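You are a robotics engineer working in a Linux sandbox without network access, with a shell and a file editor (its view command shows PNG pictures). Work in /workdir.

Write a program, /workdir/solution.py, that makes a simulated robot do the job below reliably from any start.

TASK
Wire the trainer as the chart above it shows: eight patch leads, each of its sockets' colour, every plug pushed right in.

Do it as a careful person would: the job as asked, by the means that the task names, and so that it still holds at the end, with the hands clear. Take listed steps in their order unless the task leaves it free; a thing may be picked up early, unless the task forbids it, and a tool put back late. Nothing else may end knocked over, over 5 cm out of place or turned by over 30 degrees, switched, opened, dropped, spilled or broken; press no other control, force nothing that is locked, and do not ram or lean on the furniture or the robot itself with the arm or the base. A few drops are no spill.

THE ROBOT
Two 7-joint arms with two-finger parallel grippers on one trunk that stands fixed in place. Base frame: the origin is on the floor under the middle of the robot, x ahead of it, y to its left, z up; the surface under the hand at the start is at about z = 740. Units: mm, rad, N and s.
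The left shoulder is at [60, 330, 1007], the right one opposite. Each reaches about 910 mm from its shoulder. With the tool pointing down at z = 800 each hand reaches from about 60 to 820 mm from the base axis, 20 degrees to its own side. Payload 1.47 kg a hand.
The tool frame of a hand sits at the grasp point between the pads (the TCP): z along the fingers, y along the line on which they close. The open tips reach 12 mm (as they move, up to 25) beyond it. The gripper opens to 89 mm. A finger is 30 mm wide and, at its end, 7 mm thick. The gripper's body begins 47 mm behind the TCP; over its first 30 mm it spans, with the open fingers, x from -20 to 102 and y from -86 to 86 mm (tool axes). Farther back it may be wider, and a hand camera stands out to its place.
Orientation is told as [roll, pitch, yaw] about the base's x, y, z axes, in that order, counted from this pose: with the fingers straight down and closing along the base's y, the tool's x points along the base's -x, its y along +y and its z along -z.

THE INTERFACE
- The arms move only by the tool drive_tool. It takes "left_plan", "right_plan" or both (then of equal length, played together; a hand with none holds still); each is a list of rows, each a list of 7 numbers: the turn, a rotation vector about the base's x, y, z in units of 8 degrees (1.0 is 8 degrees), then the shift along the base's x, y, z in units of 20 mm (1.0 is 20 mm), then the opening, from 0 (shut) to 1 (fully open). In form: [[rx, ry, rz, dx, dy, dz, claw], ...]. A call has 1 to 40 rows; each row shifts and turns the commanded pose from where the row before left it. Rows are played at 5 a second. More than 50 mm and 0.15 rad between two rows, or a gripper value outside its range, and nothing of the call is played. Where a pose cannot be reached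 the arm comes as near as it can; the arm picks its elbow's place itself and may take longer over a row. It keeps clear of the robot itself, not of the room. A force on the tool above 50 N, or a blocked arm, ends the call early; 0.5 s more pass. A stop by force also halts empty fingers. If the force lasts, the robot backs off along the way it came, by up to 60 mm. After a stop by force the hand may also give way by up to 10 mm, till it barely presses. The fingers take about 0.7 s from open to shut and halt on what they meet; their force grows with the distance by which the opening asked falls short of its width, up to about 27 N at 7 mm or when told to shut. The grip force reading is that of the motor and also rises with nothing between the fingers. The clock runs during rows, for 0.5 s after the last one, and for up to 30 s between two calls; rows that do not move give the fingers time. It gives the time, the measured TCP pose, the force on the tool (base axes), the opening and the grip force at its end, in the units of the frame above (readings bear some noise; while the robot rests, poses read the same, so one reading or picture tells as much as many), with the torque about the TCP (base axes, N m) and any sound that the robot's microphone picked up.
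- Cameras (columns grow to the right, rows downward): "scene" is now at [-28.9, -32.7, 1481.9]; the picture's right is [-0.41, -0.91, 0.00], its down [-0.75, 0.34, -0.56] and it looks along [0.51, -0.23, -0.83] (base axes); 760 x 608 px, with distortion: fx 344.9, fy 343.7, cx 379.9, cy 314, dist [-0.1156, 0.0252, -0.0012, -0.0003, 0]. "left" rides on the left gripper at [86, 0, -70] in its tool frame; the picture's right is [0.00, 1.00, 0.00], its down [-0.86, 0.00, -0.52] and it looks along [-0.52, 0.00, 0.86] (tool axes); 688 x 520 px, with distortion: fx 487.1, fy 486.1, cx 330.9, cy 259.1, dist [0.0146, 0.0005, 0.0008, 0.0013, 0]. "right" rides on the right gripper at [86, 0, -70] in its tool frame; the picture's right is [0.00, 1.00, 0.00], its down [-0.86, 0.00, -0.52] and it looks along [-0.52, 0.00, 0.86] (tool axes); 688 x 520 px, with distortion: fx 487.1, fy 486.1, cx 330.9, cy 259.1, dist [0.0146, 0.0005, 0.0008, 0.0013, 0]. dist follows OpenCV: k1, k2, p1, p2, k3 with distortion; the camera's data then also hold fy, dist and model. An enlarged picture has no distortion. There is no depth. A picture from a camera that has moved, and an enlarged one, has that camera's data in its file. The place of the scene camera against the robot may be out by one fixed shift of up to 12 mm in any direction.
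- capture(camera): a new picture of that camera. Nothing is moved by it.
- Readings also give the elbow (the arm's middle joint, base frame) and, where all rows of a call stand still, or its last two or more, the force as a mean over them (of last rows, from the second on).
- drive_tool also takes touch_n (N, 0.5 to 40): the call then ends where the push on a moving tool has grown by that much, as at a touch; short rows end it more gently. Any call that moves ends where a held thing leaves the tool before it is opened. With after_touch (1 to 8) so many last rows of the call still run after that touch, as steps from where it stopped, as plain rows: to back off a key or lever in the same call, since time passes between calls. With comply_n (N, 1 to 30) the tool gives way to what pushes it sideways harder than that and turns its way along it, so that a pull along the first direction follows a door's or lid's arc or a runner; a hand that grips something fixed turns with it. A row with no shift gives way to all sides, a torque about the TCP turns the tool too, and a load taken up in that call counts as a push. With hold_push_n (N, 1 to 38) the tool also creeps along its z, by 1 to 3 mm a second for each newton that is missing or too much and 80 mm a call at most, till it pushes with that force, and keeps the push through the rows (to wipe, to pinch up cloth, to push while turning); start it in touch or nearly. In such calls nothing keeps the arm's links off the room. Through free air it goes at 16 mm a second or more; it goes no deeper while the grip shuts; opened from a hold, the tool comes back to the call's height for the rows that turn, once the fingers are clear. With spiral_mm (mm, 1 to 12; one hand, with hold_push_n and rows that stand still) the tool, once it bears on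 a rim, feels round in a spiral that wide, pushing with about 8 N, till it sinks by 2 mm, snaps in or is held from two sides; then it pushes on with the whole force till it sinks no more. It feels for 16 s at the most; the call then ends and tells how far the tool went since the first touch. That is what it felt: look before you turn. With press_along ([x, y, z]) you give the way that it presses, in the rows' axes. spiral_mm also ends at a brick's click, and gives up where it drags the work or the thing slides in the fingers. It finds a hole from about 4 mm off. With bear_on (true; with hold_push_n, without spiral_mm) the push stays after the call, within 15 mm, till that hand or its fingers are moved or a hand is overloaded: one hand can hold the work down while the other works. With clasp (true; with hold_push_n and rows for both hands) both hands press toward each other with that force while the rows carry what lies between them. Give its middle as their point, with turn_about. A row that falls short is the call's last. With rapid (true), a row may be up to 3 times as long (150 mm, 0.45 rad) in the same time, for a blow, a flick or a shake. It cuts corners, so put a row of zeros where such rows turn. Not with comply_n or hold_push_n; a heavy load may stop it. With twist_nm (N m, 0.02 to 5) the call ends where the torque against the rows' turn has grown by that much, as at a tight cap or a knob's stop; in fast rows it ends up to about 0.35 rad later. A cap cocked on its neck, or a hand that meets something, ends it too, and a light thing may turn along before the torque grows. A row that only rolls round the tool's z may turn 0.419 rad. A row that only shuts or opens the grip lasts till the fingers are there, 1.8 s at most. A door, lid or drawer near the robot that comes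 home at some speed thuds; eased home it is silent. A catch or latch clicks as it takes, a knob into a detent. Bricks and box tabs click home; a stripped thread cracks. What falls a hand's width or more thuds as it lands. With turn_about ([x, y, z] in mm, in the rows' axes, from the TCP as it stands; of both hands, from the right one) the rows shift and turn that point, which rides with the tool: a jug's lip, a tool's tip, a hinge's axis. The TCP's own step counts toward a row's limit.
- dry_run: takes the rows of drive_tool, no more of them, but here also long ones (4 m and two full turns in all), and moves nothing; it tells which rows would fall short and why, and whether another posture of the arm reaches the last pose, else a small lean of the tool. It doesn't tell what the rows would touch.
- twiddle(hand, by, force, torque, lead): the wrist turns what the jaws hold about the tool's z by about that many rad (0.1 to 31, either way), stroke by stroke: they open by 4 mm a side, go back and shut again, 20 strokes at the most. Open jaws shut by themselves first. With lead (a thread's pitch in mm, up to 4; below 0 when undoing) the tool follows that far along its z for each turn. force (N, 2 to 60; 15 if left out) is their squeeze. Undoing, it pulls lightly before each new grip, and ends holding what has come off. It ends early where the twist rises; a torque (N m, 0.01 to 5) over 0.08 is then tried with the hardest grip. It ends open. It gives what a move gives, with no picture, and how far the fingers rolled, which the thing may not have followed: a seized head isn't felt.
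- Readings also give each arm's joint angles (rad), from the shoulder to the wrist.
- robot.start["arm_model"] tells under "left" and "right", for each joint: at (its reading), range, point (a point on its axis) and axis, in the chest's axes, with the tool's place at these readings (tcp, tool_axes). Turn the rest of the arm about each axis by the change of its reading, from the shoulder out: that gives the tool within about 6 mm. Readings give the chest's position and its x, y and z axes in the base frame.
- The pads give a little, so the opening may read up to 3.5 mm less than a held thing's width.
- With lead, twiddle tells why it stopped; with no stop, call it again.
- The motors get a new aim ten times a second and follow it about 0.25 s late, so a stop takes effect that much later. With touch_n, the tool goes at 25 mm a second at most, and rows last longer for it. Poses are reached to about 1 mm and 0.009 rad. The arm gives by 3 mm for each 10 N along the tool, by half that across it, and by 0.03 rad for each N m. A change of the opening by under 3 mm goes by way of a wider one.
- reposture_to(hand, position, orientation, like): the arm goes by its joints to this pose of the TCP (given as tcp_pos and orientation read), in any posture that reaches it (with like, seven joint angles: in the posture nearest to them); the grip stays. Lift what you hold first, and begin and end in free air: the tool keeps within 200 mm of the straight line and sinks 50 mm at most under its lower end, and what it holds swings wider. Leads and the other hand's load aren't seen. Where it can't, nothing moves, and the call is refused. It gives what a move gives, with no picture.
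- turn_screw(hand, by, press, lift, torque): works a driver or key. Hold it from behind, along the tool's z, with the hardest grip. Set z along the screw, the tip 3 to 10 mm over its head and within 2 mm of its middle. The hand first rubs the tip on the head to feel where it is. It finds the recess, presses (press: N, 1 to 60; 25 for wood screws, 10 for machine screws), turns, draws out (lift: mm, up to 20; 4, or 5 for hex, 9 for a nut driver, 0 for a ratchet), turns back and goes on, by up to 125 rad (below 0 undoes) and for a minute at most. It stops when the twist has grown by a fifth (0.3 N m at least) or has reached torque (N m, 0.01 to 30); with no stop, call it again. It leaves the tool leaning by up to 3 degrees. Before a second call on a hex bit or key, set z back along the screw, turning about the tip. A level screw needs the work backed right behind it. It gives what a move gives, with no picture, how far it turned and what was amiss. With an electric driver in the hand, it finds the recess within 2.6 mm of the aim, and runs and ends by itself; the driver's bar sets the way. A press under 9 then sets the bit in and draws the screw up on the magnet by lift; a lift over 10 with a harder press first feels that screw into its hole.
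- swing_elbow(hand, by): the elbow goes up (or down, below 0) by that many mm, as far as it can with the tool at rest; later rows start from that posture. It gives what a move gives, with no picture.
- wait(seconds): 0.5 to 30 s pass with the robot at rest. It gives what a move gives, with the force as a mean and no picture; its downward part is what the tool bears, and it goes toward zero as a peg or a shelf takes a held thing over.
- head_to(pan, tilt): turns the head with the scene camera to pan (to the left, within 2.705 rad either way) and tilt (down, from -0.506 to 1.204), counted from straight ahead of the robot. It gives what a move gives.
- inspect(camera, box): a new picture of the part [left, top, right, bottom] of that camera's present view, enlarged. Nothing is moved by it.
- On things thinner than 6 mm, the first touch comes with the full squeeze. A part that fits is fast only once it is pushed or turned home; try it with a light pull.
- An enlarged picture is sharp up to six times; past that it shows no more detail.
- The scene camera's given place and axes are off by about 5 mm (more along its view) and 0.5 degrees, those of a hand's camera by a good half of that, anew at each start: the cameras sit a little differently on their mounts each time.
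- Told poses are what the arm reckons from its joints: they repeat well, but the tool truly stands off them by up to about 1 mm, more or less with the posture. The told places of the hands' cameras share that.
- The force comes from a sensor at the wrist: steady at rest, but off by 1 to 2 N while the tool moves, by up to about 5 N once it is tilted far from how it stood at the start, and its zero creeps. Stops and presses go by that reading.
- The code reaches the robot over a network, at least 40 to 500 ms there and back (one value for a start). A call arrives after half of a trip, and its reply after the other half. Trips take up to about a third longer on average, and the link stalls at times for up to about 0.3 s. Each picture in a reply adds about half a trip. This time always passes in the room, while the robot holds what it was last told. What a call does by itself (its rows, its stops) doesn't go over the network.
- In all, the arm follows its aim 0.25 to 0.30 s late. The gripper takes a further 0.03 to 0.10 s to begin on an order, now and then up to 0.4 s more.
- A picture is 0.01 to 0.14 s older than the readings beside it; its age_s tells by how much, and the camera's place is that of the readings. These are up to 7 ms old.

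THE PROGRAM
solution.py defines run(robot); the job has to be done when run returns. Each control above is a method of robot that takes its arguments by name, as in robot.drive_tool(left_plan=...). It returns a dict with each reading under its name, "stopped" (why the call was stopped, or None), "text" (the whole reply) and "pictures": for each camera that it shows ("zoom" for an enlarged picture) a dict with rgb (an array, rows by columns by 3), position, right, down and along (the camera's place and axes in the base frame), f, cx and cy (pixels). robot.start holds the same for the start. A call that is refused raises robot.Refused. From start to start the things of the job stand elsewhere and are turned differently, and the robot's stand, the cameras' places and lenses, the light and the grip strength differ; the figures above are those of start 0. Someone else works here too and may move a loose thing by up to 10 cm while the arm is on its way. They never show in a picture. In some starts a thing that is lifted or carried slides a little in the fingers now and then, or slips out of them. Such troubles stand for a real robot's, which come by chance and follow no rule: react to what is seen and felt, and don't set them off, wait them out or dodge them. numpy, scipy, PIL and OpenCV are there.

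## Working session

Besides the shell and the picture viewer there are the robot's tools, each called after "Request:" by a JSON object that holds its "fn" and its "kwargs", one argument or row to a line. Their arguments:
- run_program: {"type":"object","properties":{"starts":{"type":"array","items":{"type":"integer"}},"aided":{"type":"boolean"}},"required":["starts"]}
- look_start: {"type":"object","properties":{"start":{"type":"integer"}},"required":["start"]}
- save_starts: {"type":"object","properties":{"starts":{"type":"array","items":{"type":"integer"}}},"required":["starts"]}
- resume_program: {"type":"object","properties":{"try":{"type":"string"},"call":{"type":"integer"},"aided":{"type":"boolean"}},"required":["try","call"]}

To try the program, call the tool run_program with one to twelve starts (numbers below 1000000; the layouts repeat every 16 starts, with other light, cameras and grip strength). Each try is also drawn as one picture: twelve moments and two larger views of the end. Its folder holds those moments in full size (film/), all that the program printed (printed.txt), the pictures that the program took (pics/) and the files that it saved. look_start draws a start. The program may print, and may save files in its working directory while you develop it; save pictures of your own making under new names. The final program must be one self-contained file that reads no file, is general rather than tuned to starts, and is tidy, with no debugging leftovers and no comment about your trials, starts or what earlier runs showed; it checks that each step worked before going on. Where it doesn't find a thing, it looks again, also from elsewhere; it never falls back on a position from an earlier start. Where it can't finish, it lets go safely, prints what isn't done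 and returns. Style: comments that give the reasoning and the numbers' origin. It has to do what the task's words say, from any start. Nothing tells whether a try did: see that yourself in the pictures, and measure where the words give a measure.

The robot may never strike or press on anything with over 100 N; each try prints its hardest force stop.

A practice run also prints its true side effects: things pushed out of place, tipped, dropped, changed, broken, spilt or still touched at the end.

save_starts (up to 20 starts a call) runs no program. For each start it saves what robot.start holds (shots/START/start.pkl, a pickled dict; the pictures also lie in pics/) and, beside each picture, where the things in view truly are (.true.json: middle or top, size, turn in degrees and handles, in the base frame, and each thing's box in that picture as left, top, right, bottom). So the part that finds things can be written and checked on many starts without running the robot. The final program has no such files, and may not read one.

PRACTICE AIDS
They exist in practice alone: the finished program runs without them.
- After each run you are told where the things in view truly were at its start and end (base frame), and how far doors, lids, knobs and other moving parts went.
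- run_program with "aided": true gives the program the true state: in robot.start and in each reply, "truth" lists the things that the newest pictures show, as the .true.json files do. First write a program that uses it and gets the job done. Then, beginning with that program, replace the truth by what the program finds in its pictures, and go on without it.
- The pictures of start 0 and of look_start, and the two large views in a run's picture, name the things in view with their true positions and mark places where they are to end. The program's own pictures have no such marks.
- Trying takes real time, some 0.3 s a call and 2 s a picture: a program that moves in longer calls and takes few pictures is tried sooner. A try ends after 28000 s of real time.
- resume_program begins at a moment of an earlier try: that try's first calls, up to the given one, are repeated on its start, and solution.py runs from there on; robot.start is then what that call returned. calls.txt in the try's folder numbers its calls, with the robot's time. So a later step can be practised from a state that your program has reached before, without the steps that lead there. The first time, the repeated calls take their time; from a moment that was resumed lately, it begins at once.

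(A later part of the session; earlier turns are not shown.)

```bash
cd /workdir; sed -n 1,560p src/60_job.py
```

```text
# How a lead is handled on the way to its first socket: the arm's plan, the poses that lift the lead,
# carry it over and lay its free plug down, and that plug as it is to lie.
Laying = namedtuple("Laying", "cost plan lift over lay free")


class Lead:
    """One line of the chart."""

    def __init__(self, upper, lower, colour):
        self.upper, self.lower, self.colour = upper, lower, colour
        # Once finished, it hangs in a loop over these lower sockets, and a plug put in there
        # afterwards would pinch its cord. So it waits for them with one plug on the bench.
        self.span = set(range(min(lower, upper + 8), max(lower, upper + 8) + 1))
        self.free = None        # its plug on the bench, as last seen or as it was laid
        self.setbacks = 0
        self.laid_after = 0     # how many of them came before it was last laid


class Job:
    """Each lead is lifted by one plug, which goes into the lower socket; on the way there its other
    plug is laid in front of the trainer, from where it is later taken to the upper socket. So one
    hand is enough for a lead, and the two take turns."""

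    def __init__(self, robot):
        self.rig = Rig(robot)
        self.litter = Litter()
        self.colours, self.leads = [None] * 16, []
        self.plugged = set()        # sockets that have their plug
        self.begun = []             # leads in the order in which they were laid out
        self.failed = []            # (plug as it lay, grip) of each try to take one that failed
        self.missed = []            # ways into sockets that failed
        self.tried = []             # places to which plugs have been moved
        self.grip, self.held = USUAL, None      # the last grip, and its plug in the tool's axes
        self.near = {}              # hand: the bench frame as its camera last saw it from close by
        self.left_in = None         # the way in on which a plug has just been lost with its pin in the socket
        self.trouble = None         # the last setback

    @property
    def bench(self):
        return self.rig.bench

    def anchor(self, lead):
        """The socket of a lead that has just one plug in, else None."""
        ends = self.plugged & {lead.upper, lead.lower}
        return ends.pop() if len(ends) == 1 else None

    def waiting(self, colour=None):
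        return [lead for lead in self.begun if self.anchor(lead) is not None and colour in (None, lead.colour)]

    def owned(self, plug):
        return any(plug.matches(lead.free) for lead in self.waiting())

    def set_plugged(self, sockets):
        """A cord arcs out of its plug, and a finished lead's loop stands about 85 mm off the face."""
        self.plugged = sockets
        spheres = [(SOCKETS[s] + 60 * FACE_N, 40) for s in sockets] + [
            ((SOCKETS[lead.upper] + SOCKETS[lead.lower]) / 2 + [-85, 0, 25], 60)
            for lead in self.leads if {lead.upper, lead.lower} <= sockets]
        self.rig.cords = np.array([[*self.bench.point(centre), radius] for centre, radius in spheres]).reshape(-1, 4)

    # ---- finding the trainer and reading the chart ----

    def wide_views(self):
        """Pictures in which to seek the trainer, from more and more places."""
        rig = self.rig
        view = View(rig.robot.start["pictures"]["scene"])
        middle = [*view.size * 0.25, *view.size * 0.75]
        yield view
        yield rig.zoom(middle)
        for hand in HANDS:
            yield rig.look(hand)
        for hand in HANDS:
            # The hands start high over the bench, and may be what hides it.
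            rig.drive(hand, [shifted(rig.pose(hand), [-30, 130 * SIDE[hand], 20])])
            yield rig.look(hand)
        yield rig.zoom(middle)
        for tilt in (0.9, 0.6):
            for pan in (0.0, 0.45, -0.45, 0.9, -0.9):
                rig.call("head_to", pan=pan, tilt=tilt)
                yield rig.zoom(middle)

    def note_colours(self, view, bench):
        self.colours = [new or old for old, new in zip(self.colours, socket_colours(view, bench))]

    def find_bench(self):
        """Find the trainer roughly, then to a millimetre with a hand's camera."""
        rig = self.rig
        rough = next((b for b in (find_trainer(v, BENCH_Z) for v in self.wide_views()) if b), None)
        if rough is None:
            raise Setback("the trainer isn't in sight")
        rig.bench = Bench([*rough.origin[:2], BENCH_Z], rough.yaw)
        first = HANDS[int(rough.origin[1] < 0)]
        for (distance, aside), hand in itertools.product(((420, 30), (470, 70)), (first, OTHER[first])):
            self.begin(hand)
            view = rig.look_at(hand, self.bench.point([-60, aside * SIDE[hand], 50]), distance, (30, 15, 45), 40)
            bench = view and find_trainer(view, BENCH_Z)
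            if bench:
                self.note_colours(view, bench)
                rig.bench = refit_bench(bench, [(view, ring_pixels(view, bench, self.colours))])
                self.litter.note(view, self.bench, ())
                DEV_log("bench", self.bench.origin, np.degrees(self.bench.yaw))  # DEV
                return
        raise Setback("no hand's camera could make out the sockets")

    def scene_view(self, corners):
        """An enlarged picture of these bench-frame points, with the head turned to them."""
        rig, corners = self.rig, self.bench.point(corners)
        way = corners.mean(0) - View(rig.robot.start["pictures"]["scene"]).eye
        rig.call("head_to", pan=float(np.arctan2(way[1], way[0])),
                 tilt=float(min(1.2, np.arctan2(-way[2], np.hypot(*way[:2])))))
        view = View(rig.picture("scene"))
        uv = view.project(corners)
        return rig.zoom([*np.maximum(uv.min(0) - 8, 0), *np.minimum(uv.max(0) + 8, view.size)])

    def learn_chart(self):
        for hand in HANDS:
            self.park(hand)
        corners = [(x, y, z) for x, z in ((BOX_FRONT, 20), (BENCH_BACK, 440)) for y in (-CHART_SIDE, CHART_SIDE)]
        for hand in (None,) + HANDS:
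            if hand is None:
                view = self.scene_view(corners)
                # The scene camera's place is too uncertain to go by the bench frame of the hands.
                bench = find_trainer(view, BENCH_Z) or self.bench
            else:
                self.begin(hand)
                view = self.rig.look_at(hand, self.bench.point(CHART_FOOT + 90 * CHART_UP), 500, (60, 50, 70))
                bench = self.bench
            if view:
                self.note_colours(view, bench)
                self.leads = [Lead(upper, lower, self.colours[lower]) for upper, lower in read_chart(view, bench, self.colours)]
                if self.leads:
                    return
        raise Setback("the chart can't be read")

    # ---- taking turns ----

    def park(self, hand):
        """Put a hand high up at its own side, out of the other one's way and out of the picture."""
        if hand not in self.rig.parked and self.rig.reach(hand, [
                ((self.bench.point([x, y * SIDE[hand], 350]), TOOL_DOWN), (560 - y) / 80 + abs(x + 150) / 150)
                for x in (-60, -150, -260) for y in (560, 490, 420)]):
            self.rig.parked.add(hand)

    def begin(self, hand):
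        self.park(OTHER[hand])
        self.rig.parked.discard(hand)

    def hands(self, y=0.0):
        """The hands, the better one first for work at this y of the bench frame: near the middle
        that which is out, else that of the side."""
        return sorted(HANDS, key=lambda hand: 200 * (hand in self.rig.parked) - y * SIDE[hand])

    def go(self, hand, poses, speed=150.0, **options):
        """Drive through the poses, and make sure that the tool got there."""
        rig = self.rig
        if not rig.drive(hand, poses, speed, **options):
            raise Setback("the %s hand was stopped: %s" % (hand, rig.now["stopped"]))
        position, axes = rig.pose(hand)
        if np.linalg.norm(position - poses[-1][0]) > 6 or angle_between(axes, poses[-1][1]) > 0.06:
            raise Setback("the %s hand fell short of its pose" % hand)

    def holding(self, hand):
        """A plug's 13 mm read as about 12 between the pads."""
        return self.rig.claw[hand] == 0 and self.rig.width(hand) > 9

    def check_hold(self, hand):
        if not self.holding(hand):
            raise Setback("the %s plug slipped out of the fingers" % self.held.colour)

    # ---- plugs on the bench ----

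    def survey(self, spot, distance=440, **options):
        """Look at a part of the bench. Returns the picture and the plugs that lie there."""
        view = None
        for hand in self.hands(spot[1]):
            if view is None:
                self.begin(hand)
                view = self.rig.look_at(hand, self.bench.point([*spot, 0]), distance, **options)
        found = self.litter.note(view, self.bench, self.plugged) if view else []
        DEV_log("survey", np.round(spot), " ".join("%s(%d,%d) %.2f c%d/%d" % (p.colour[0], *self.bench.local(p.face)[:2], p.outline, *crowding(p)) for p in found))  # DEV
        return view, found

    def hand_room(self, pose):
        """How far the gripper's body and camera stay from the plugs that are in, and their cords' first stretch."""
        centres, radii = map(np.array, zip(*Arm.HAND_BALLS[:-2]))
        plugs = self.bench.point(SOCKETS[list(self.plugged), None] + np.outer([20, 40, 60], FACE_N)).reshape(-1, 1, 3)
        return (np.linalg.norm(pose[0] + centres @ pose[1].T - plugs, axis=2) - radii).min(initial=np.inf)

    def failures(self, plug, grip=None):
        """How often it has failed to take a plug as it lies now, by this grip or by any."""
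        return sum(plug.matches(other, 8) and (grip is None or grip[:3] == tried[:3]) for other, tried in self.failed)

    def grips(self, plug, kinds=USUAL_GRIPS):
        """The grips of these kinds that have room round a lying plug, as (cost, grip), best first."""
        slants, twists, behinds = kinds
        found = []
        for slant, twist in itertools.product(slants, twists):
            options = []
            for behind, opening in itertools.product(behinds, (OPEN, NARROW)):
                grip = Grip(slant, twist, behind)
                # Turned by a degree, the 30 mm of a pad need 0.6 mm more room for the plug.
                grip = grip._replace(opening=opening + 0.6 * abs(skew(grip)))
                cords, high = crowding(plug, grip)
                if high < 8 and bite(grip) > 9 and not self.failures(plug, grip):
                    options.append((cords / 12 + (opening < OPEN) / 2 + abs(slant - slants[0]) / 30 + abs(skew(grip)) / 12
                                    + (twist > 90) + 2 * askew(grip) + abs(behind - GRIP_BEHIND) / 25 + self.under_loops(plug.at(behind)), grip))
            found += sorted(options)[:1]
        return sorted(o for o in found if o[0] < 7 or kinds is ANY_GRIPS)

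    def under_loops(self, point):
        """A cost for fingers that come down where the loops of finished leads may hang over the bench."""
        x, y, _ = self.bench.local(point)
        near = any({lead.upper, lead.lower} <= self.plugged and abs(y - SOCKETS[[lead.upper, lead.lower], 1].mean()) < 90
                   for lead in self.leads)
        return near * np.clip((x + 170) / 20, 0, 2.5)

    def plan_taking(self, hand, plug, grip, onward=()):
        """A plan from over a lying plug, round it, and on through further poses."""
        grasp = grasp_pose(plug, self.bench, grip)
        if min(self.hand_room(shifted(grasp, height * UP)) for height in (0, 35, 70)) < 12:
            return Plan.none(hand)
        return self.rig.plan(hand, [*self.descent(grasp), shifted(grasp, 75 * UP), grasp, *onward])

    def descent(self, grasp):
        """The poses from the end of free travel to the hover. Near plugged cords that travel ends higher,
        since a finger could hook a loop on its way."""
        hover, cords = hover_pose(grasp), self.rig.cords
        near = (np.linalg.norm(cords[:, :3] - hover[0], axis=1) - cords[:, 3]).min(initial=np.inf) < 50
        return [shifted(hover, 70 * UP), hover] if near else [hover]

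    def look_closely(self, hand, plug):
        """A lying plug as seen from just over it. Its own cord may stand up between it and the camera;
        a step to the side then uncovers it."""
        rig, hover, sightings = self.rig, self.rig.aim[hand], []
        for aside in (0, 14, -14):
            if aside:
                self.go(hand, [shifted(hover, aside * hover[1][:, 1] + 10 * UP)], 80)
            view = rig.look(hand)
            sightings += [p for p in lying_plugs(view, self.bench, self.plugged, [plug.colour]) if p.matches(plug)]
            DEV_log("close look", [((p.face - plug.face)[:2].round(1).tolist(), round(p.outline, 2)) for p in sightings])  # DEV
            if any(p.outline > 0.6 for p in sightings):
                break
        if not sightings and coloured(view, plug, [plug.colour]) < 0.9:
            raise Setback("the %s plug isn't where it was" % plug.colour)
        return max(sightings, key=lambda p: p.outline, default=plug)

    def take(self, plug, grip, plan, cord=False):
        """Pick up a lying plug, or a stretch of cord, till it is clear of the bench."""
        rig, hand = self.rig, plan.hand
        self.begin(hand)
        self.failed.append((plug, grip))
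        DEV_log("take", hand, plug.colour, self.bench.local(plug.face), plug.pin, grip, crowding(plug, grip), plan.cost)  # DEV
        if abs(rig.claw[hand] * FULL_OPEN - grip.opening) > 1:
            rig.grip(hand, grip.opening)
        if not rig.travel(hand, plan.first, plan.costs):
            raise Setback("no way to the %s plug" % plug.colour)
        for hover in self.descent(grasp_pose(plug, self.bench, grip))[1:]:
            self.go(hand, [hover], 25, touch_n=5.0)
        plug = plug if cord else self.look_closely(hand, plug)
        grasp = grasp_pose(plug, self.bench, grip)
        # Straight down, so that the camera doesn't shove the plug along by its cord, and by feel,
        # since a finger may get into a hanging loop.
        self.go(hand, [shifted(grasp, 75 * UP)], 110)
        if not rig.drive(hand, [shifted(grasp, 8 * UP)], 25, touch_n=4.0) and rig.pose(hand)[0][2] - grasp[0][2] > 9:
            raise Setback("the fingers came down on something")
        self.close_on(hand, plug, grip, cord)
        self.failed.pop()

    def touch_down(self, hand, plug, grip, blind):
        """From just over the bench: feel for it, with the fingers round a plug. Returns their pose and the
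        grip that they will get there. The cord may pull the plug along, or shove it as the camera presses
        on it. Then they follow; where it keeps drawing back, they make do with a hold nearer its face."""
        rig = self.rig
        for shortest in (-7, -7, -9, -14):
            grasp = grasp_pose(plug, self.bench, grip)
            rig.drive(hand, [shifted(grasp, -5 * UP)], 15, touch_n=2.0)
            off = rig.pose(hand)[0] - grasp[0]
< truncated lines 278-351 >
...[p.at(GRIP_BEHIND) for p in litter.plugs]).reshape(-1, 3)
        # A lead that has to wait lies farthest out, and on no other lead.
        waits = bool(lead.span - self.plugged - {socket})
        for x, toward, lean, far in itertools.product(range(-210, -149, 15), (1, -1), (0, 15), (70, 100, 130, 160)):
            pin = turn(UP, toward * lean) @ [0, toward, 0]
            tail = np.array([x, SOCKETS[socket, 1] + toward * far, BODY_R])
            plug = Plug(lead.colour, bench.point(tail + PLUG_LEN * pin), bench.way(pin))
            body, dragged = (litter.index(bench, plug.at(np.arange(a, b, 8))) for a, b in ((-16, 70), (-PIN_LEN - DRAG, -16)))
            line = lead_line(bench, socket, plug)
            on_others = max(0, 15 - room[litter.index(bench, line)].min()) / 10 + (nearest(plugs, line) < 25).sum()
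            cost = (max(0, 42 - room[body].min()) / 5 + max(0, 20 - room[dragged].min()) / 12
                    # It lands up to 35 mm off along the lane and 20 across. The fingers can stand on a cord, but not on a plug.
                    + np.maximum(0, 45 - nearest(plugs, plug.at(np.arange(-16, 55, 10)))).sum() / 14
                    + max(0, 60 - same[body].min()) / 30 + np.maximum(0, 100 - nearest(kin, plug.face[None])).sum() / 25
                    + max(0, 60 - self.hand_room(grasp_pose(plug, bench))) / 15
                    + max(0, BENCH_FRONT + 50 - (tail + (PLUG_LEN + PIN_LEN + DRAG) * pin)[0]) / 12
                    # At 205 mm from tail to tail the cord has too little slack to curl up behind the plug.
                    + abs(np.linalg.norm(tail - SOCKETS[socket] - PLUG_LEN * FACE_N) - 205) / 22
                    + self.under_loops(plug.at(GRIP_BEHIND))
                    + 0.8 * (far < 160)     # it may land 25 mm nearer, where the camera has no room
                    + 2.0 * (toward * way.azimuth < 0)      # laid away from the hand's side, the cord gets a coil
                    + 1.5 * (waits and toward * SOCKETS[socket, 1] < 0)     # the other side is needed for its own leads
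                    + (abs(x + 200) / 40 + 1.6 * on_others if waits else abs(x + 175) / 60 + 0.4 * on_others))
            options.setdefault((toward, far, x < -170), []).append((cost, plug))
        # Of lanes that are much the same to the arm, only the best is kept.
        return sorted((min(alike, key=lambda o: o[0]) for alike in options.values()), key=lambda o: o[0])

    def berths(self, lead, litter, fars=(115, 130, 145, 160, 175), outmost=-225):
        """Where a lead's free plug may be set down by hand, as (cost, plug): much as in a lane, but it needs
        no more room than the fingers do. Leaning out, it would bring the camera down on its cord."""
        bench, room, socket, options = self.bench, litter.room(), self.anchor(lead), {}
        socket = lead.lower if socket is None else socket
        # A cord with a coil in it is shorter, and draws the plug back.
        best_stretch = 200 - 10 * min(lead.setbacks, 3)
        for x, toward, lean, far in itertools.product(range(outmost, -149, 15), (1, -1), (0, 15, 30), fars):
            pin = turn(UP, toward * lean) @ [0, toward, 0]
            tail = np.array([x, SOCKETS[socket, 1] + toward * far, BODY_R])
            plug = Plug(lead.colour, bench.point(tail + PLUG_LEN * pin), bench.way(pin))
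            stretch, edge = np.linalg.norm(tail - SOCKETS[socket] - PLUG_LEN * FACE_N), bench.local(plug.face)[0] - BENCH_FRONT
            if stretch < 225 and edge > 25:
                cost = (max(0, 30 - room[litter.index(bench, plug.at(np.arange(-16, 50, 6)))].min()) / 3
                        + max(0, 50 - self.hand_room(grasp_pose(plug, bench))) / 12 + self.under_loops(plug.at(GRIP_BEHIND))
                        + np.clip(45 - camera_room(bench, plug, socket), 0, 30) / 20
                        + min(abs(stretch - best_stretch), 50) / 20 + max(0, 60 - edge) / 20 + (lean / 20) ** 2)
                options.setdefault((toward, far < 140, x < -175, lean), []).append((cost, plug))
        return [min(alike, key=lambda o: o[0]) for alike in options.values()]

    def places(self, plug):
        """Where a loose plug may be moved to, as (cost, plug): beside or in front of the trainer,
        clear of other leads and pointing toward the middle."""
        bench, room, found = self.bench, self.litter.room(), []
        for x, y, swing in itertools.product(range(-190, -60, 30), range(-375, 400, 30), (0, -20, 20, -45, 45, -90, 90, 135, -135, 180)):
            place = Plug(plug.colour, bench.point([x, y, BODY_R]), turn(UP, swing) @ plug.pin)
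            away = np.linalg.norm(place.face - plug.face)
            if (x < -125 or abs(y) > 230) and 80 < away < 400 and bench.local(place.at(PLUG_LEN))[0] > BENCH_FRONT + 40:
                clear = room[self.litter.index(bench, place.at(np.arange(-10, 50, 10)))].min()
                found.append((away / 120 + max(0, 40 - clear) / 5 + 2 * (1 + bench.way([0, np.sign(y), 0]) @ place.pin), place))
        return found

    def least_turned(self, places, pin):
        """The places in order for a plug that now points along `pin`. Those that it has been laid at
        before, to no avail, come last."""
        return [p for _, p in sorted(places, key=lambda o: o[0] + abs(np.radians(swing(self.bench, pin, o[1].pin)))
                                     + 3 * sum(o[1].matches(p, 40) for p in self.tried))]

    def moves(self, plug, places, usable, hands, to_change=False):
        """Ways to take a plug by any grip that reaches it, and bring it to one of the places at which
        usable(place) holds: (place, grip, poses, plan), the better ones first."""
        grips = [grip for _, grip in self.grips(plug, STEEP_GRIPS if to_change else ANY_GRIPS)
                 if self.failures(plug) < 5 and not (to_change and askew(grip))]
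        takes = [take for hand in hands for take in itertools.islice(
            ((hand, grip) for grip in grips if self.plan_taking(hand, plug, grip).cost < 7), 4)]
        places = filter(usable, self.least_turned(places, plug.pin)[:24]) if takes else ()
        for place, (hand, grip) in ((p, t) for p in itertools.islice(places, 5) for t in takes):
            poses = moving_poses(self.bench, plug, grip, place, USUAL if to_change else squared(grip))
            plan = self.plan_taking(hand, plug, grip, poses)
            if plan.cost < 7:
                yield place, grip, poses, plan

    def move_plug(self, plug, places, usable):
        """Lay a plug at the best of the usable places. Returns it as it was laid, or None if there is no way."""
        for place, grip, poses, plan in self.moves(plug, places, usable, self.hands(self.bench.local(plug.face)[1])):
            DEV_log("move plug", plug.colour, self.bench.local(plug.face), "to", self.bench.local(place.face), place.pin, tuple(grip), plan.cost)  # DEV
            self.tried.append(place)
            self.take(plug, grip, plan)
            self.carry(plan.hand, plug, poses)
            self.put_down(plan.hand, shifted(poses[-1], -16 * UP))
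            return place
        return None

    def pull_cord(self, end, near, places):
        """Where a plug can't be gripped or isn't in sight: pinch the cord that runs on from the plug
        `end`, near a point, lift it and lay it along one of the places. Returns that place, or None."""
        rig, bench = self.rig, self.bench
        spot = np.maximum(bench.local((near + end.face) / 2)[:2], [-80, -np.inf])
        view = self.survey(spot)[0]
        stretches = bare_cords(view, bench, self.plugged, end.colour, near) if view else []
        at_edge = [s for s in stretches if max(bench.local([s.face, near])[:, 0]) < BENCH_FRONT + 35]
        if not (at_edge if bench.local(near)[0] < BENCH_FRONT else stretches):
            return None
        tails = [Plug(end.colour, s.at(-way * PLUG_LEN), way * s.pin) for s in stretches for way in (1, -1)]
        misfits = np.reshape(cord_misfits(view, end, tails, 0), (-1, 2)).min(1)
        DEV_log("stretches", [(bench.local(s.face)[:2].round().tolist(), round(float(m), 1)) for s, m in zip(stretches, misfits)])  # DEV
        stretches = [s for s, misfit in zip(stretches, misfits) if misfit < min(misfits.min() + 5, 30)] or at_edge
        # Upright fingers pinch best. Leaning ones do it with their corner, 12 mm from their middle.
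        pinches = sorted(((k / 2 + abs(slant - 90) / 15 + abs(twist) / 25, stretch.turned(twist + flip, 0),
                           Grip(slant, 0, 12 * np.sign(slant - 90)))
                          for k, stretch in enumerate(stretches[:6]) for slant in (90, 75, 105, 60, 120)
                          for twist in (0, -25, 25, -50, 50) for flip in (0, 180) if slant != 90 or abs(twist) < 50),
                         key=lambda o: o[0])
        for hand, (_, stretch, grip) in itertools.product(self.hands(spot[1]), pinches):
            if self.failures(stretch) or self.plan_taking(hand, stretch, grip).cost > 7:
                continue
            grasp, length = grasp_pose(stretch, bench, grip), min(np.linalg.norm(stretch.face - near) + 30, 150)
            for place in self.least_turned(places, near - stretch.face)[:6]:
                # The plug hangs, touches down with its pin and falls over as the hand draws back.
                onward = [shifted(grasp, (point - stretch.face) * [1, 1, 0] + height * UP) for point, height in (
                    (stretch.face, 60), (place.at(-PIN_LEN), length + 15), (place.at(length - PIN_LEN), 30))]
                plan = self.plan_taking(hand, stretch, grip, onward)
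                if plan.cost < 7:
                    DEV_log("pull cord", end.colour, bench.local(stretch.face), "to", bench.local(place.face), place.pin, tuple(grip), plan.cost)  # DEV
                    self.tried.append(place)
                    self.take(stretch, grip, plan, cord=True)
                    rig.drive(hand, onward, 125, touch_n=4.0)
                    rig.grip(hand, OPEN)
                    return place
        return None

    def set_aside(self, hand, lead):
        """Lay the held plug on the bench, in front of the trainer. Where the hand can't swivel there,
        it first goes back the way it came."""
        rig, pose = self.rig, self.rig.pose(hand)
        rise = READY - self.bench.local(pose[0])[2]
        if rise > 20:
            self.go(hand, [shifted(pose, rise * UP)], 25, touch_n=6.0)
        while not self.lay_flat(hand, lead):
            if not rig.trail or not rig.approach(hand, rig.trail.pop()):
                raise Setback("the %s hand can't lay its plug flat" % hand)

    def lay_flat(self, hand, lead):
        """Swivel to over the best berth, above the loops, and put the plug down there. False if there is no way."""
        rig, pose, anchor = self.rig, self.rig.pose(hand), self.anchor(lead)
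        for place in self.least_turned(self.berths(lead, self.litter), pose[1] @ self.held.pin + 2 * pose[1][:, 2]):
            target = grasp_pose(place, self.bench, squared(self.grip))
            plan = rig.plan(hand, [shifted(target, 175 * UP), shifted(target, 16 * UP)])
            # A lead that has no plug in is just drawn along.
            root = (pose[0] + target[0]) / 2 if anchor is None else self.tail(anchor)
            if plan.cost < 9 and np.isfinite(rig.swivel_costs(rig.joints(hand)[None], plan, root)).any():
                lead.free = place
                rig.swivel(plan, root)
                self.go(hand, [shifted(target, 16 * UP)], 25, touch_n=6.0)
                self.put_down(hand, target)
                return True
        return False

    def let_go(self, hand, lead):
        """Where the hand can't lay its plug flat, it lets go of the lead in front of the trainer, as low as it gets."""
        rig, bench = self.rig, self.bench
        x, _, z = bench.local(rig.pose(hand)[0])
        if z > 70:
            rig.drive(hand, [shifted(rig.aim[hand], bench.way([min(0, -170 - x), 0, max(0, 180 - z)]))], 25, touch_n=6.0)
            rig.drive(hand, [shifted(rig.aim[hand], (30 - bench.local(rig.aim[hand][0])[2]) * UP)], 25, touch_n=3.0)
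            lead.free = Plug(lead.colour, rig.pose(hand)[0], rig.pose(hand)[1] @ self.held.pin)
        rig.grip(hand, OPEN)

    # ---- sockets ----

    def way_in(self, socket, hand):
        """The best way for a hand into a socket, between the plugs already there, or None. It comes
        to the lower row from the side, and to the upper one from half above."""
        held, options = usual_hold(None), []
        for azimuth in (90, 80, 70, 55, 47, 40, 33, 25, 15, 0, -20, -38, -55, -70, -80):
            way = WayIn(self.bench, hand, socket, azimuth * SIDE[hand])
            fingers, body = way.room(self.plugged - {socket}), self.hand_room(way.pose(held, -PIN_LEN))
            misses = sum((w.socket, w.hand) == (socket, hand) and abs(w.azimuth - way.azimuth) < 12 for w in self.missed)
            if fingers > (2.5 if socket < 8 else -1):
                way.cost = (abs(abs(azimuth) - (35 if socket < 8 else 80)) / 20 + 3 * (azimuth < 0) + misses
                            + max(0, 8 - fingers) / 4 + max(0, 12 - body) / 3)
                options.append(way)
        best = None
        for way in sorted(options, key=lambda w: w.cost):
            if way.cost < (best.cost if best else 12):
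                way.plan = self.rig.plan(hand, [way.entry(), *way.in_and_out(held)], keep=30)
                way.cost += way.plan.cost
                best = way if way.cost < (best.cost if best else 12) else best
        DEV_log("way in", socket, hand, best and (round(best.cost, 1), best.azimuth))  # DEV
        return best

    def ways_in(self, socket):
        ways = [way for way in (self.way_in(socket, hand) for hand in HANDS) if way]
        if not ways:
            raise Setback("neither hand can get at socket %d" % socket)
        return sorted(ways, key=lambda way: way.cost)

    def line_up(self, way):
        """From the standoff, measure the socket and how the plug sits in the fingers."""
        rig, hand, held, hole = self.rig, way.hand, None, None
        bench, likely = self.near.get(hand, self.bench), usual_hold(self.held.colour, self.grip)
        free = [s for s in range(16) if s not in self.plugged and np.linalg.norm(SOCKETS[s] - SOCKETS[way.socket]) < 130]
        # The lead's own cord may hide the socket; a step to the side uncovers it.
        for aside in (0, 13, -13):
            self.go(hand, [way.standoff(self.held, aside)], 80)
            self.check_hold(hand)
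            view = rig.look(hand)
            held = held or gripped_plug(view, rig.pose(hand), likely)
            rings = ring_pixels(view, bench, self.colours, free)
            if rings:
                bench = self.near[hand] = refit_bench(bench, [(view, rings)], free_yaw=False)
            if way.socket in rings:
                hole = view.on_plane(rings[way.socket], bench.point(SOCKETS[way.socket]), way.out)[0]
```

```bash
cd /workdir; sed -n 268,356p src/60_job.py
```

```text
    def touch_down(self, hand, plug, grip, blind):
        """From just over the bench: feel for it, with the fingers round a plug. Returns their pose and the
        grip that they will get there. The cord may pull the plug along, or shove it as the camera presses
        on it. Then they follow; where it keeps drawing back, they make do with a hold nearer its face."""
        rig = self.rig
        for shortest in (-7, -7, -9, -14):
            grasp = grasp_pose(plug, self.bench, grip)
            rig.drive(hand, [shifted(grasp, -5 * UP)], 15, touch_n=2.0)
            off = rig.pose(hand)[0] - grasp[0]
            DEV_log("touch", off)  # DEV
            likely = Plug(plug.colour, plug.face + np.clip(off, -2, 2.5), plug.pin)
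            seen = not blind and plug_at_hand(rig.look(hand), likely) or likely
            # A plug that sits well is seen 2 mm ahead of its place from a slant of 60 degrees, give or take 2.
            ahead, aside = np.array([plug.pin, np.cross(UP, plug.pin)]) @ (seen.at(grip.behind) - likely.at(grip.behind))
            ahead -= 4 * np.cos(np.radians(grip.slant)) * (seen is not likely)
            turned = np.degrees(np.arcsin(np.cross(plug.pin, seen.pin)[2]))
            # Too far ahead, a plug that is turned would be caught by its cone, and stay turned.
            if shortest < ahead < 4.5 - abs(turned) / 3 and abs(aside) < 4.5 and abs(turned) < 13:
                if off[2] > 5.5:
                    raise Setback("the fingers came down on something")
                return grasp, grip._replace(behind=grip.behind + ahead * (ahead < -4.5))
            if ahead < -20 and rig.width(hand) < RELEASE:       # its face has to get back in between the pads
                rig.grip(hand, NARROW)
            plug = Plug(plug.colour, plug.at(-ahead - 2) + aside * np.cross(UP, plug.pin), plug.pin).turned(
                turned - np.clip(turned, -6, 6), grip.behind)
            DEV_log("follow %.1f %.1f %.0f" % (ahead, aside, turned))  # DEV
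            height = (off[2] + 4) * UP
            rig.drive(hand, [shifted(grasp, height), shifted(grasp_pose(plug, self.bench, grip), height)], 25, touch_n=4.0)
        raise Setback("the %s plug keeps sliding from between the fingers" % plug.colour)

    def close_on(self, hand, plug, grip, cord=False):
        """From just over the bench: shut the fingers on a plug or a cord, and lift it clear."""
        rig = self.rig
        grasp, grip = self.touch_down(hand, plug, grip, blind=cord or grip.twist != 0 or grip.slant > 90)
        rig.grip(hand, 0)
        # On a plug's cone they would close further, and on a plug and a cord less far.
        if not (1 < rig.width(hand) < 5.5 if cord else 11.2 < rig.width(hand) < 14):
            rig.grip(hand, grip.opening)
            raise Setback("the fingers didn't close on the %s lead alone" % plug.colour)
        self.grip, self.held, rig.trail = grip, usual_hold(plug.colour, grip), []
        DEV_log("closed", round(grip.behind, 1), rig.width(hand))  # DEV
        self.go(hand, [shifted(grasp, 25 * UP)], 80)
        if not cord:
            self.check_hold(hand)

    def put_down(self, hand, grasp):
        """Lower the held plug from just over this pose, let it go and back off."""
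        rig = self.rig
        rig.drive(hand, [shifted(grasp, -3 * UP)], 20, touch_n=2.0)
        rig.grip(hand, min(OPEN, self.grip.opening))
        self.go(hand, [shifted(rig.aim[hand], 60 * UP), hover_pose(grasp)], 120)

    def change_grip(self, hand, place):
        """The hand leans as for the usual grip, just over the place, and holds the plug pin up. Set its tail
        down and loosen the fingers, so that it drops flat between them; then take it anew. They stay close
        round it meanwhile, since a cord with a kink would spring it round."""
        self.rig.drive(hand, [shifted(grasp_pose(place, self.bench), -5 * UP)], 15, touch_n=2.0)
        DEV_log("change grip", self.rig.pose(hand)[0] - grasp_pose(place, self.bench)[0])  # DEV
        self.rig.grip(hand, CAGE)
        self.close_on(hand, place, USUAL)

    def carry(self, hand, plug, poses):
        """Carry a plug that has just been taken, and feel for its cord. If that is caught, or plugged
        in after all, the plug is put back. A lead weighs next to nothing, and a socket holds 10 N."""
        rig, passed = self.rig, [self.rig.aim[hand], *poses]
        try:
            self.go(hand, poses, 125, touch_n=6.0)
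        except Setback:
            if self.holding(hand):
                self.failed += [(plug, self.grip)] * 2
                leg = np.argmin([min(np.linalg.norm(p[0] - rig.aim[hand][0]) + 100 * angle_between(p[1], rig.aim[hand][1])
                                     for p in line_of_poses(a, b, 3)) for a, b in zip(passed, passed[1:])])
                self.go(hand, passed[leg::-1], 80, touch_n=15.0)
                self.put_down(hand, shifted(passed[0], -25 * UP))
            raise
        self.check_hold(hand)

    def lanes(self, lead, way, litter):
        """Where a lead's free plug may be laid while the other goes this way into its socket, as (cost, plug),
        best first: on bare bench in front of the trainer and along it, pointing away from the socket."""
        bench, socket, room, same, options = self.bench, way.socket, litter.room(), litter.room([lead.colour]), {}
        kin = np.array([other.free.face for other in self.waiting(lead.colour) if other is not lead]).reshape(-1, 3)
        plugs = np.array([p.at(GRIP_BEHIND) for p in litter.plugs]).reshape(-1, 3)
        # A lead that has to wait lies farthest out, and on no other lead.
        waits = bool(lead.span - self.plugged - {socket})
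        for x, toward, lean, far in itertools.product(range(-210, -149, 15), (1, -1), (0, 15), (70, 100, 130, 160)):
            pin = turn(UP, toward * lean) @ [0, toward, 0]
            tail = np.array([x, SOCKETS[socket, 1] + toward * far, BODY_R])
```

```bash
cd /workdir; sed -n 560,850p src/60_job.py
```

```text
                hole = view.on_plane(rings[way.socket], bench.point(SOCKETS[way.socket]), way.out)[0]
            way.hole = bench.point(SOCKETS[way.socket]) if hole is None else hole
            DEV_log("rings", list(rings), "bench", bench.origin - self.bench.origin, "hole", way.hole - bench.point(SOCKETS[way.socket]))  # DEV
            if held and hole is not None:
                break
        good = held and abs(slant_of(held) - SLANT) < 15
        misses = sum(other.socket == way.socket for other in self.missed)
        # Where the plug can't be made out it most likely sits badly; only the next time is it the light.
        if not good and not misses:
            raise Setback("the %s plug sits badly in the fingers" % likely.colour)
        # A cord that hides an upper socket from all sides has curled across it, and would be pinched under the plug.
        if hole is None and way.socket < 8 and misses < 3:
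            raise Setback("a cord lies across socket %d" % way.socket)
        self.held = held if good else likely

    def tip(self, way):
        """The held pin's tip from the socket's mouth: how deep in, how far back, how far aside."""
        position, axes = self.rig.pose(way.hand)
        return np.array([-way.out, way.back, way.aside]) @ (position + axes @ self.held.at(-PIN_LEN) - way.hole)

    def feel(self, way, hop, clear=9.0):
        """Advance the pin at an offset from the socket till it bears. Returns how deep it got.
        A pin that misses stops dead at the face; one that is in slides on with 2 to 3 N."""
        self.go(way.hand, [way.pose(self.held, clear, *hop)], 60)
        before = self.tip(way)  # DEV
        self.rig.drive(way.hand, [way.pose(self.held, -9, *hop)], 9, touch_n=6.0)
        DEV_log("probe", hop, "from", before, "to", self.tip(way), "F", np.array([-way.out, way.back, way.aside]) @ self.rig.force(way.hand))  # DEV
        self.check_hold(way.hand)
        return self.tip(way)[0]

    def gauge(self, way):
        """The camera can't tell how far the plug stands out of the fingers, but a touch on the socket's ring does."""
        further = float(np.clip(-0.5 - self.feel(way, (6, 0), 15), -10, 10))
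        self.grip = self.grip._replace(behind=self.grip.behind + further)
        self.held = Plug(self.held.colour, self.held.at(-further), self.held.pin)
        DEV_log("gauged", round(further, 1), round(self.grip.behind, 1))  # DEV
        self.go(way.hand, [way.pose(self.held, 9, 6, 0)], 40)

    def probe(self, way, hops):
        """Feel for the socket at each of the offsets in turn. Returns the one at which the pin went in.
        The pin is lifted between tries, since sliding it over the face turns the plug in the fingers."""
        for hop in hops:
            if self.feel(way, hop) > 4.5:
                return hop
            self.go(way.hand, [way.pose(self.held, 9, *hop)], 40)
        return None

    def push(self, way, hop, zero):
        """Push the plug on in steps, till it has snapped in and bears well over the 10 N that this takes,
        or bears 24 N, or something stands on the face. Returns whether it does: the pin, if it hasn't gone
        on at all by then, or the fingers' corners, where the hold was short or they have slid along the
        plug. The arm yields sideways under the load, which would wedge the pin, so each step takes back what it
        has yielded; much of that gets a step of its own."""
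        rig, hand, on_face = self.rig, way.hand, False
        tip = first = self.tip(way)
        aim = np.r_[tip[0], hop]
        for _ in range(10):
            off = np.clip(hop - tip[1:], -2, 2)
            aim += np.r_[4 * (np.linalg.norm(off) < 1.6), 0.8 * off]
            if not rig.drive(hand, [way.pose(self.held, -aim[0], *aim[1:])], 12):
                break
            tip, load, snapped = self.tip(way), (rig.force(hand) - zero) @ way.out, "snap" in rig.sounds
            DEV_log("stage", "snap" in rig.sounds, aim, tip, "F", np.array([-way.out, way.back, way.aside]) @ (rig.force(hand) - zero))  # DEV
            on_face = tip[0] > PIN_LEN + 4.3 + self.grip.behind - GRIP_BEHIND or load > 24 and tip[0] < first[0] + 2 and not snapped
            if on_face or load > (14 if snapped else 24):
                break
        rig.drive(hand, [way.pose(self.held, -self.tip(way)[0], *hop)], 25)
        DEV_log("push", "snap" in rig.sounds, self.tip(way), "F", np.array([-way.out, way.back, way.aside]) @ (rig.force(hand) - zero))  # DEV
        return on_face

    def hold_anew(self, way, hop):
        """With the pin in the socket and the fingers open: take the plug where it is usually held. One that
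        is only half in may have sagged, and is then sought further down the face."""
        rig, hand, depth = self.rig, way.hand, min(self.tip(way)[0], PIN_LEN - 1)
        self.held, self.grip = Plug(self.held.colour, self.held.at(self.grip.behind - GRIP_BEHIND), self.held.pin), USUAL
        for sag in (0, 6):
            if sag:
                rig.grip(hand, RELEASE + 5)
            self.go(hand, [shifted(way.pose(self.held, -depth, *hop), self.bench.way(-sag * FACE_UP))], 20)
            rig.grip(hand, 0)
            if self.holding(hand):
                break
        self.check_hold(hand)

    def seat(self, way, hop, zero):
        """Push a plug whose pin has found the socket right in, and let go. Where the fingers meet the face
        first, they take a fresh hold further back."""
        rig, hand, short = self.rig, way.hand, self.grip.behind < GRIP_BEHIND
        for count in range(5):
            on_face, snapped = self.push(way, hop, zero), "snap" in rig.sounds
            if on_face and not snapped and count == 0 and not short:
                break       # the pin may be beside the socket, so the plug mustn't be let go
            rig.grip(hand, RELEASE)
            DEV_truth(self, way)  # DEV
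            if snapped and (not on_face or count > 0):
                return
            self.hold_anew(way, hop)
        raise Setback("the %s plug didn't snap into socket %d" % (self.held.colour, way.socket))

    def plug_in(self, way):
        """Find the socket with the pin, and seat the plug. The socket takes a pin from a little under 2 mm off.
        After a miss, or with a short hold, the plug is measured anew, and tried round about."""
        searches = [[(1.8, 0), (-1.8, 0), (0, 1.8), (0, -1.8)], [(2.2, 2.2), (-2.2, -2.2), (2.2, -2.2), (-2.2, 2.2)]]
        self.line_up(way)
        for hops in [[], *searches] if self.grip.behind == GRIP_BEHIND else searches:
            if hops:
                self.gauge(way)
                self.line_up(way)
            self.rig.sounds, zero = self.rig.sounds.replace("snap", ""), self.rig.force(way.hand)
            hop = self.probe(way, [(0, 0)] + hops)
            if hop:
                return self.seat(way, hop, zero)
        raise Setback("the pin didn't go into socket %d" % way.socket)

    def insert(self, way):
        """From the entry: put the held plug right in and let go, or else bring it back there."""
        rig, hand = self.rig, way.hand
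        try:
            self.plug_in(way)
        except Setback:
            self.missed.append(way)
            if self.holding(hand):
                self.go(hand, [way.pose(self.held, 12), way.standoff(self.held), way.entry()], 60)
            elif self.tip(way)[0] > 0:
                self.left_in = way
            raise
        self.set_plugged(self.plugged | {way.socket})
        seen, clear = way.way_out(rig.aim[hand])
        self.go(hand, [seen], 90)
        rig.look(hand)  # DEV
        self.go(hand, [clear], 130, opening=OPEN)

    def plan_unplugging(self, way):
        return self.rig.plan(way.hand, [*way.in_and_out(usual_hold(None))[::-1], way.entry()], keep=30)

    def unplug(self, way, plan):
        """Come to a socket by its way out, and bring its plug to the entry."""
        rig, hand = self.rig, way.hand
        self.begin(hand)
        self.grip = USUAL._replace(behind=GRIP_BEHIND - 1)      # taken blind, it counts as a short hold
        self.held, rig.trail = usual_hold(self.colours[way.socket], self.grip), []
        way.hole = self.near.get(hand, self.bench).point(SOCKETS[way.socket])
        rig.grip(hand, RELEASE + 4)
        if not rig.travel(hand, plan.first, plan.costs):
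            raise Setback("no way to socket %d" % way.socket)
        seated = way.pose(self.held, 1 - PIN_LEN)
        self.go(hand, [way.way_out(seated)[0], seated], 25, touch_n=5.0)
        rig.grip(hand, 0)
        if 11.2 < rig.width(hand) < 14:
            rig.drive(hand, [way.pose(self.held, 12)], 20)
        DEV_log("unplug", rig.width(hand), self.tip(way), rig.sounds[-80:])  # DEV
        if self.tip(way)[0] > 0 or not self.holding(hand):
            rig.grip(hand, RELEASE)
            raise Setback("no plug could be pulled from socket %d" % way.socket)
        self.set_plugged(self.plugged - {way.socket})
        self.go(hand, [way.standoff(self.held), way.entry()], 60)

    def insert_again(self, lead):
        """A plug that was lost on its way in may have stuck there half way."""
        way, self.left_in = self.left_in, None
        self.unplug(way, self.plan_unplugging(way))
        self.insert(way)

    def check_sockets(self):
        """Look down on the trainer, and strike off the sockets that have lost their plug: those whose
        place is bare from each of two sides."""
        rig, lost, seen = self.rig, set(self.plugged), set()
        rig.sounds = ""
        for aside in (40, -40):
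            for hand in self.hands() if lost else ():
                self.begin(hand)
                # The fingers hide what lies beyond the middle of the picture.
                view = rig.look_at(hand, self.bench.point([50, aside, FACE_Z]), 400, (15, 25, 5))
                if view:
                    fingers, plugs = hull_mask(view, view.fingers), {s: seated_plug(self.bench, s) for s in lost}
                    DEV_log("sockets", " ".join("%d:%.2f" % (s, coloured(view, p, COLOURS)) for s, p in plugs.items()))  # DEV
                    shown = {s for s, p in plugs.items() if view.shows(p.at(25), 10) and not view.sample(fingers, p.rims()[None]).any()}
                    lost -= {s for s in shown if coloured(view, plugs[s], COLOURS) > 0.45}
                    seen |= shown
                    break
        self.set_plugged(self.plugged - (lost & seen))

    # ---- a lead's first end ----

    def plan_lead(self, lead, plug, way, seconds):
        """Plan to lift a lead by this lying plug, lay the other one where it can be taken to the
        second socket, and go into the first. Returns the best Laying, or None."""
        bench = self.bench
        # Lifted from over it, the other plug leaves the bench without a swing; but the reach may be too short for that.
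        mate = (self.litter.joined(bench, plug)[1] + [plug])[0]
        for inward in (0, 70, 140):
            lift = lifting_poses(bench, plug, mate.face - bench.way([inward, 0, 0]))
            plan = self.plan_taking(way.hand, plug, USUAL, lift) if lift else Plan.none(way.hand)
            if plan.cost < 6:
                return self.plan_laying(lead, plan, lift, way, seconds, self.litter.without(bench, plug))
        return None

    def plan_laying(self, lead, plan, lift, way, seconds, litter):
        """The best Laying that goes on from a plan whose last poses, `lift`, hang a lead from the hand, or None."""
        bench, best = self.bench, None
        # The hanging plug is lower than the trainer and its cords, so it goes round the corner.
        x = bench.local(plan.pose[0])[0]
        round_corner = [shifted(plan.pose, bench.way([-150 - x, 0, 0]))] if x > -110 else []
        plan = self.rig.extend(plan, round_corner)
        for cost, free in self.lanes(lead, way, litter):
            if best and cost > best.cost - 0.5 or plan.cost == np.inf:
                break
            # If it can't be taken from there by the usual grip, it will cost a change of grip.
            cost += min(6, *(self.plan_carrying(free, second, way.socket).cost + (second.hand != way.hand)
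                             for second in seconds)) / 3
            # The plug is headed halfway between the wall and the way it will point in the socket, if it
            # can be: from there the hand swivels to the socket without putting a curl in the cord.
            for heading in HEADINGS:
                pin = way.heading(heading)
                lay = laying_poses(bench, free, pin) + [hanging_pose(bench, way.ready(free), pin, READY)]
                whole = self.rig.link(self.rig.extend(plan, lay), way.plan, free.at(PLUG_LEN))
                total = cost + whole.cost / 2 + 0.8 * (heading != HEADINGS[0])
                if whole.cost < 9 and (best is None or total < best.cost):
                    best = Laying(total, whole, lift, round_corner + lay[:1], lay[1:], free)
                if whole.cost < 2:
                    break
        return best

    def loose_plugs(self, lead):
        """The plugs of a lead's colour that belong to no plugged lead, in one part of the bench after
        another. The side of its socket comes first."""
        # The fingers hide what lies beyond the middle of a picture, so each search is from other places.
        side, (dx, dy) = np.sign(SOCKETS[lead.lower, 1]), self.rig.rng.uniform(-45, 45, 2) * (lead.setbacks > 0)
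        spots = [(x + dx, (y + dy) * side) for x, y in ((-40, 290), (130, 330), (-150, 330), (-130, 0), (30, 520), (-110, -230), (100, -330))]
        if lead.free:       # a lead was on its way to the socket
            spots.insert(0, (-140, (SOCKETS[lead.lower, 1] + self.bench.local(lead.free.face)[1]) / 2))
        for spot in spots:
            found = self.survey(spot)[1]
            for other in self.waiting(lead.colour):
                if not any(other.free.matches(p) for p in self.litter.plugs):
                    self.find_free_plug(other)
            found = [p for p in found if p.colour == lead.colour and p.outline > 0.55 and not self.owned(p)]
            if found:
                yield sorted(found, key=self.awkwardness)

    def awkwardness(self, plug):
        """A lead whose other plug is free too lies on top. Those near the sockets go first, as that
        clears the strip where free plugs are laid."""
        x, y = self.bench.local(plug.face)[:2]
        return (6 * (1 - plug.outline) + 2 * self.failures(plug) + abs(y) / 200 + max(0, x + 100) / 100
                + sum(min(crowding(mate)[0], 60) / 25 for mate in self.litter.joined(self.bench, plug)[1][:1]))

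    def choose_laying(self, lead, plugs, ways, seconds):
        """The best way to begin a lead by one of these plugs, as (plug, grip, way in, Laying), or None."""
        best = (np.inf, None)
        options = [(self.awkwardness(plug) + cost + way.cost / 2, plug, grip, way)
                   for plug in plugs if self.failures(plug) < 3 for cost, grip in self.grips(plug) for way in ways]
        for cost, plug, grip, way in sorted(options, key=lambda o: o[0]):
            laying = cost < best[0] - 1.5 and self.plan_lead(lead, plug, way, seconds)
            if laying and cost + laying.cost / 2 < best[0]:
                best = (cost + laying.cost / 2, (plug, grip, way, laying))
        return best[1]

    def bring_out(self, plugs, usable):
        """None of these plugs can be taken as it lies: move one to a place at which it can, else to any."""
        return (any(self.move_plug(plug, self.places(plug), test) for test in (usable, bool) for plug in plugs)
                or any(self.pull_cord(plug, plug.face, self.places(plug)) for plug in plugs))

    def first_end(self, lead):
        ways, seconds = self.ways_in(lead.lower), self.ways_in(lead.upper)
        for found in self.loose_plugs(lead):
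            choice = self.choose_laying(lead, found, ways, seconds)
            if choice:
                break
            if self.bring_out(found, lambda place: any(self.plan_lead(lead, place, way, seconds) for way in ways)):
                raise Setback("a lead had to be moved first")
        else:
            raise Setback("no %s lead could be taken" % lead.colour)
        plug, grip, way, laying = choice
        DEV_log("lay", self.bench.local(plug.face), round(laying.cost, 1), self.bench.local(laying.free.face), laying.free.pin, "heading", laying.lay[0][1] @ usual_hold(None).pin)  # DEV
        self.take(plug, grip, laying.plan)
        self.carry(way.hand, plug, laying.lift)
        self.litter = self.litter.without(self.bench, plug)
        self.lay_and_insert(lead, way, laying)

    def lay_and_insert(self, lead, way, laying):
        """With a lead hanging from the hand: lay its free plug down, and put the held one in."""
        lead.free, lead.laid_after = laying.free, lead.setbacks
        self.begun = [other for other in self.begun if other is not lead] + [lead]
        self.go(way.hand, laying.over, 150, gently=True)
        self.go(way.hand, laying.lay, 110)
        self.check_hold(way.hand)
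        self.litter.add(self.bench, laying.free)
        self.rig.swivel(way.plan, laying.free.at(PLUG_LEN))
        self.insert(way)
        # Before anything else is laid beside it, it is noted where the free plug came to lie.
```

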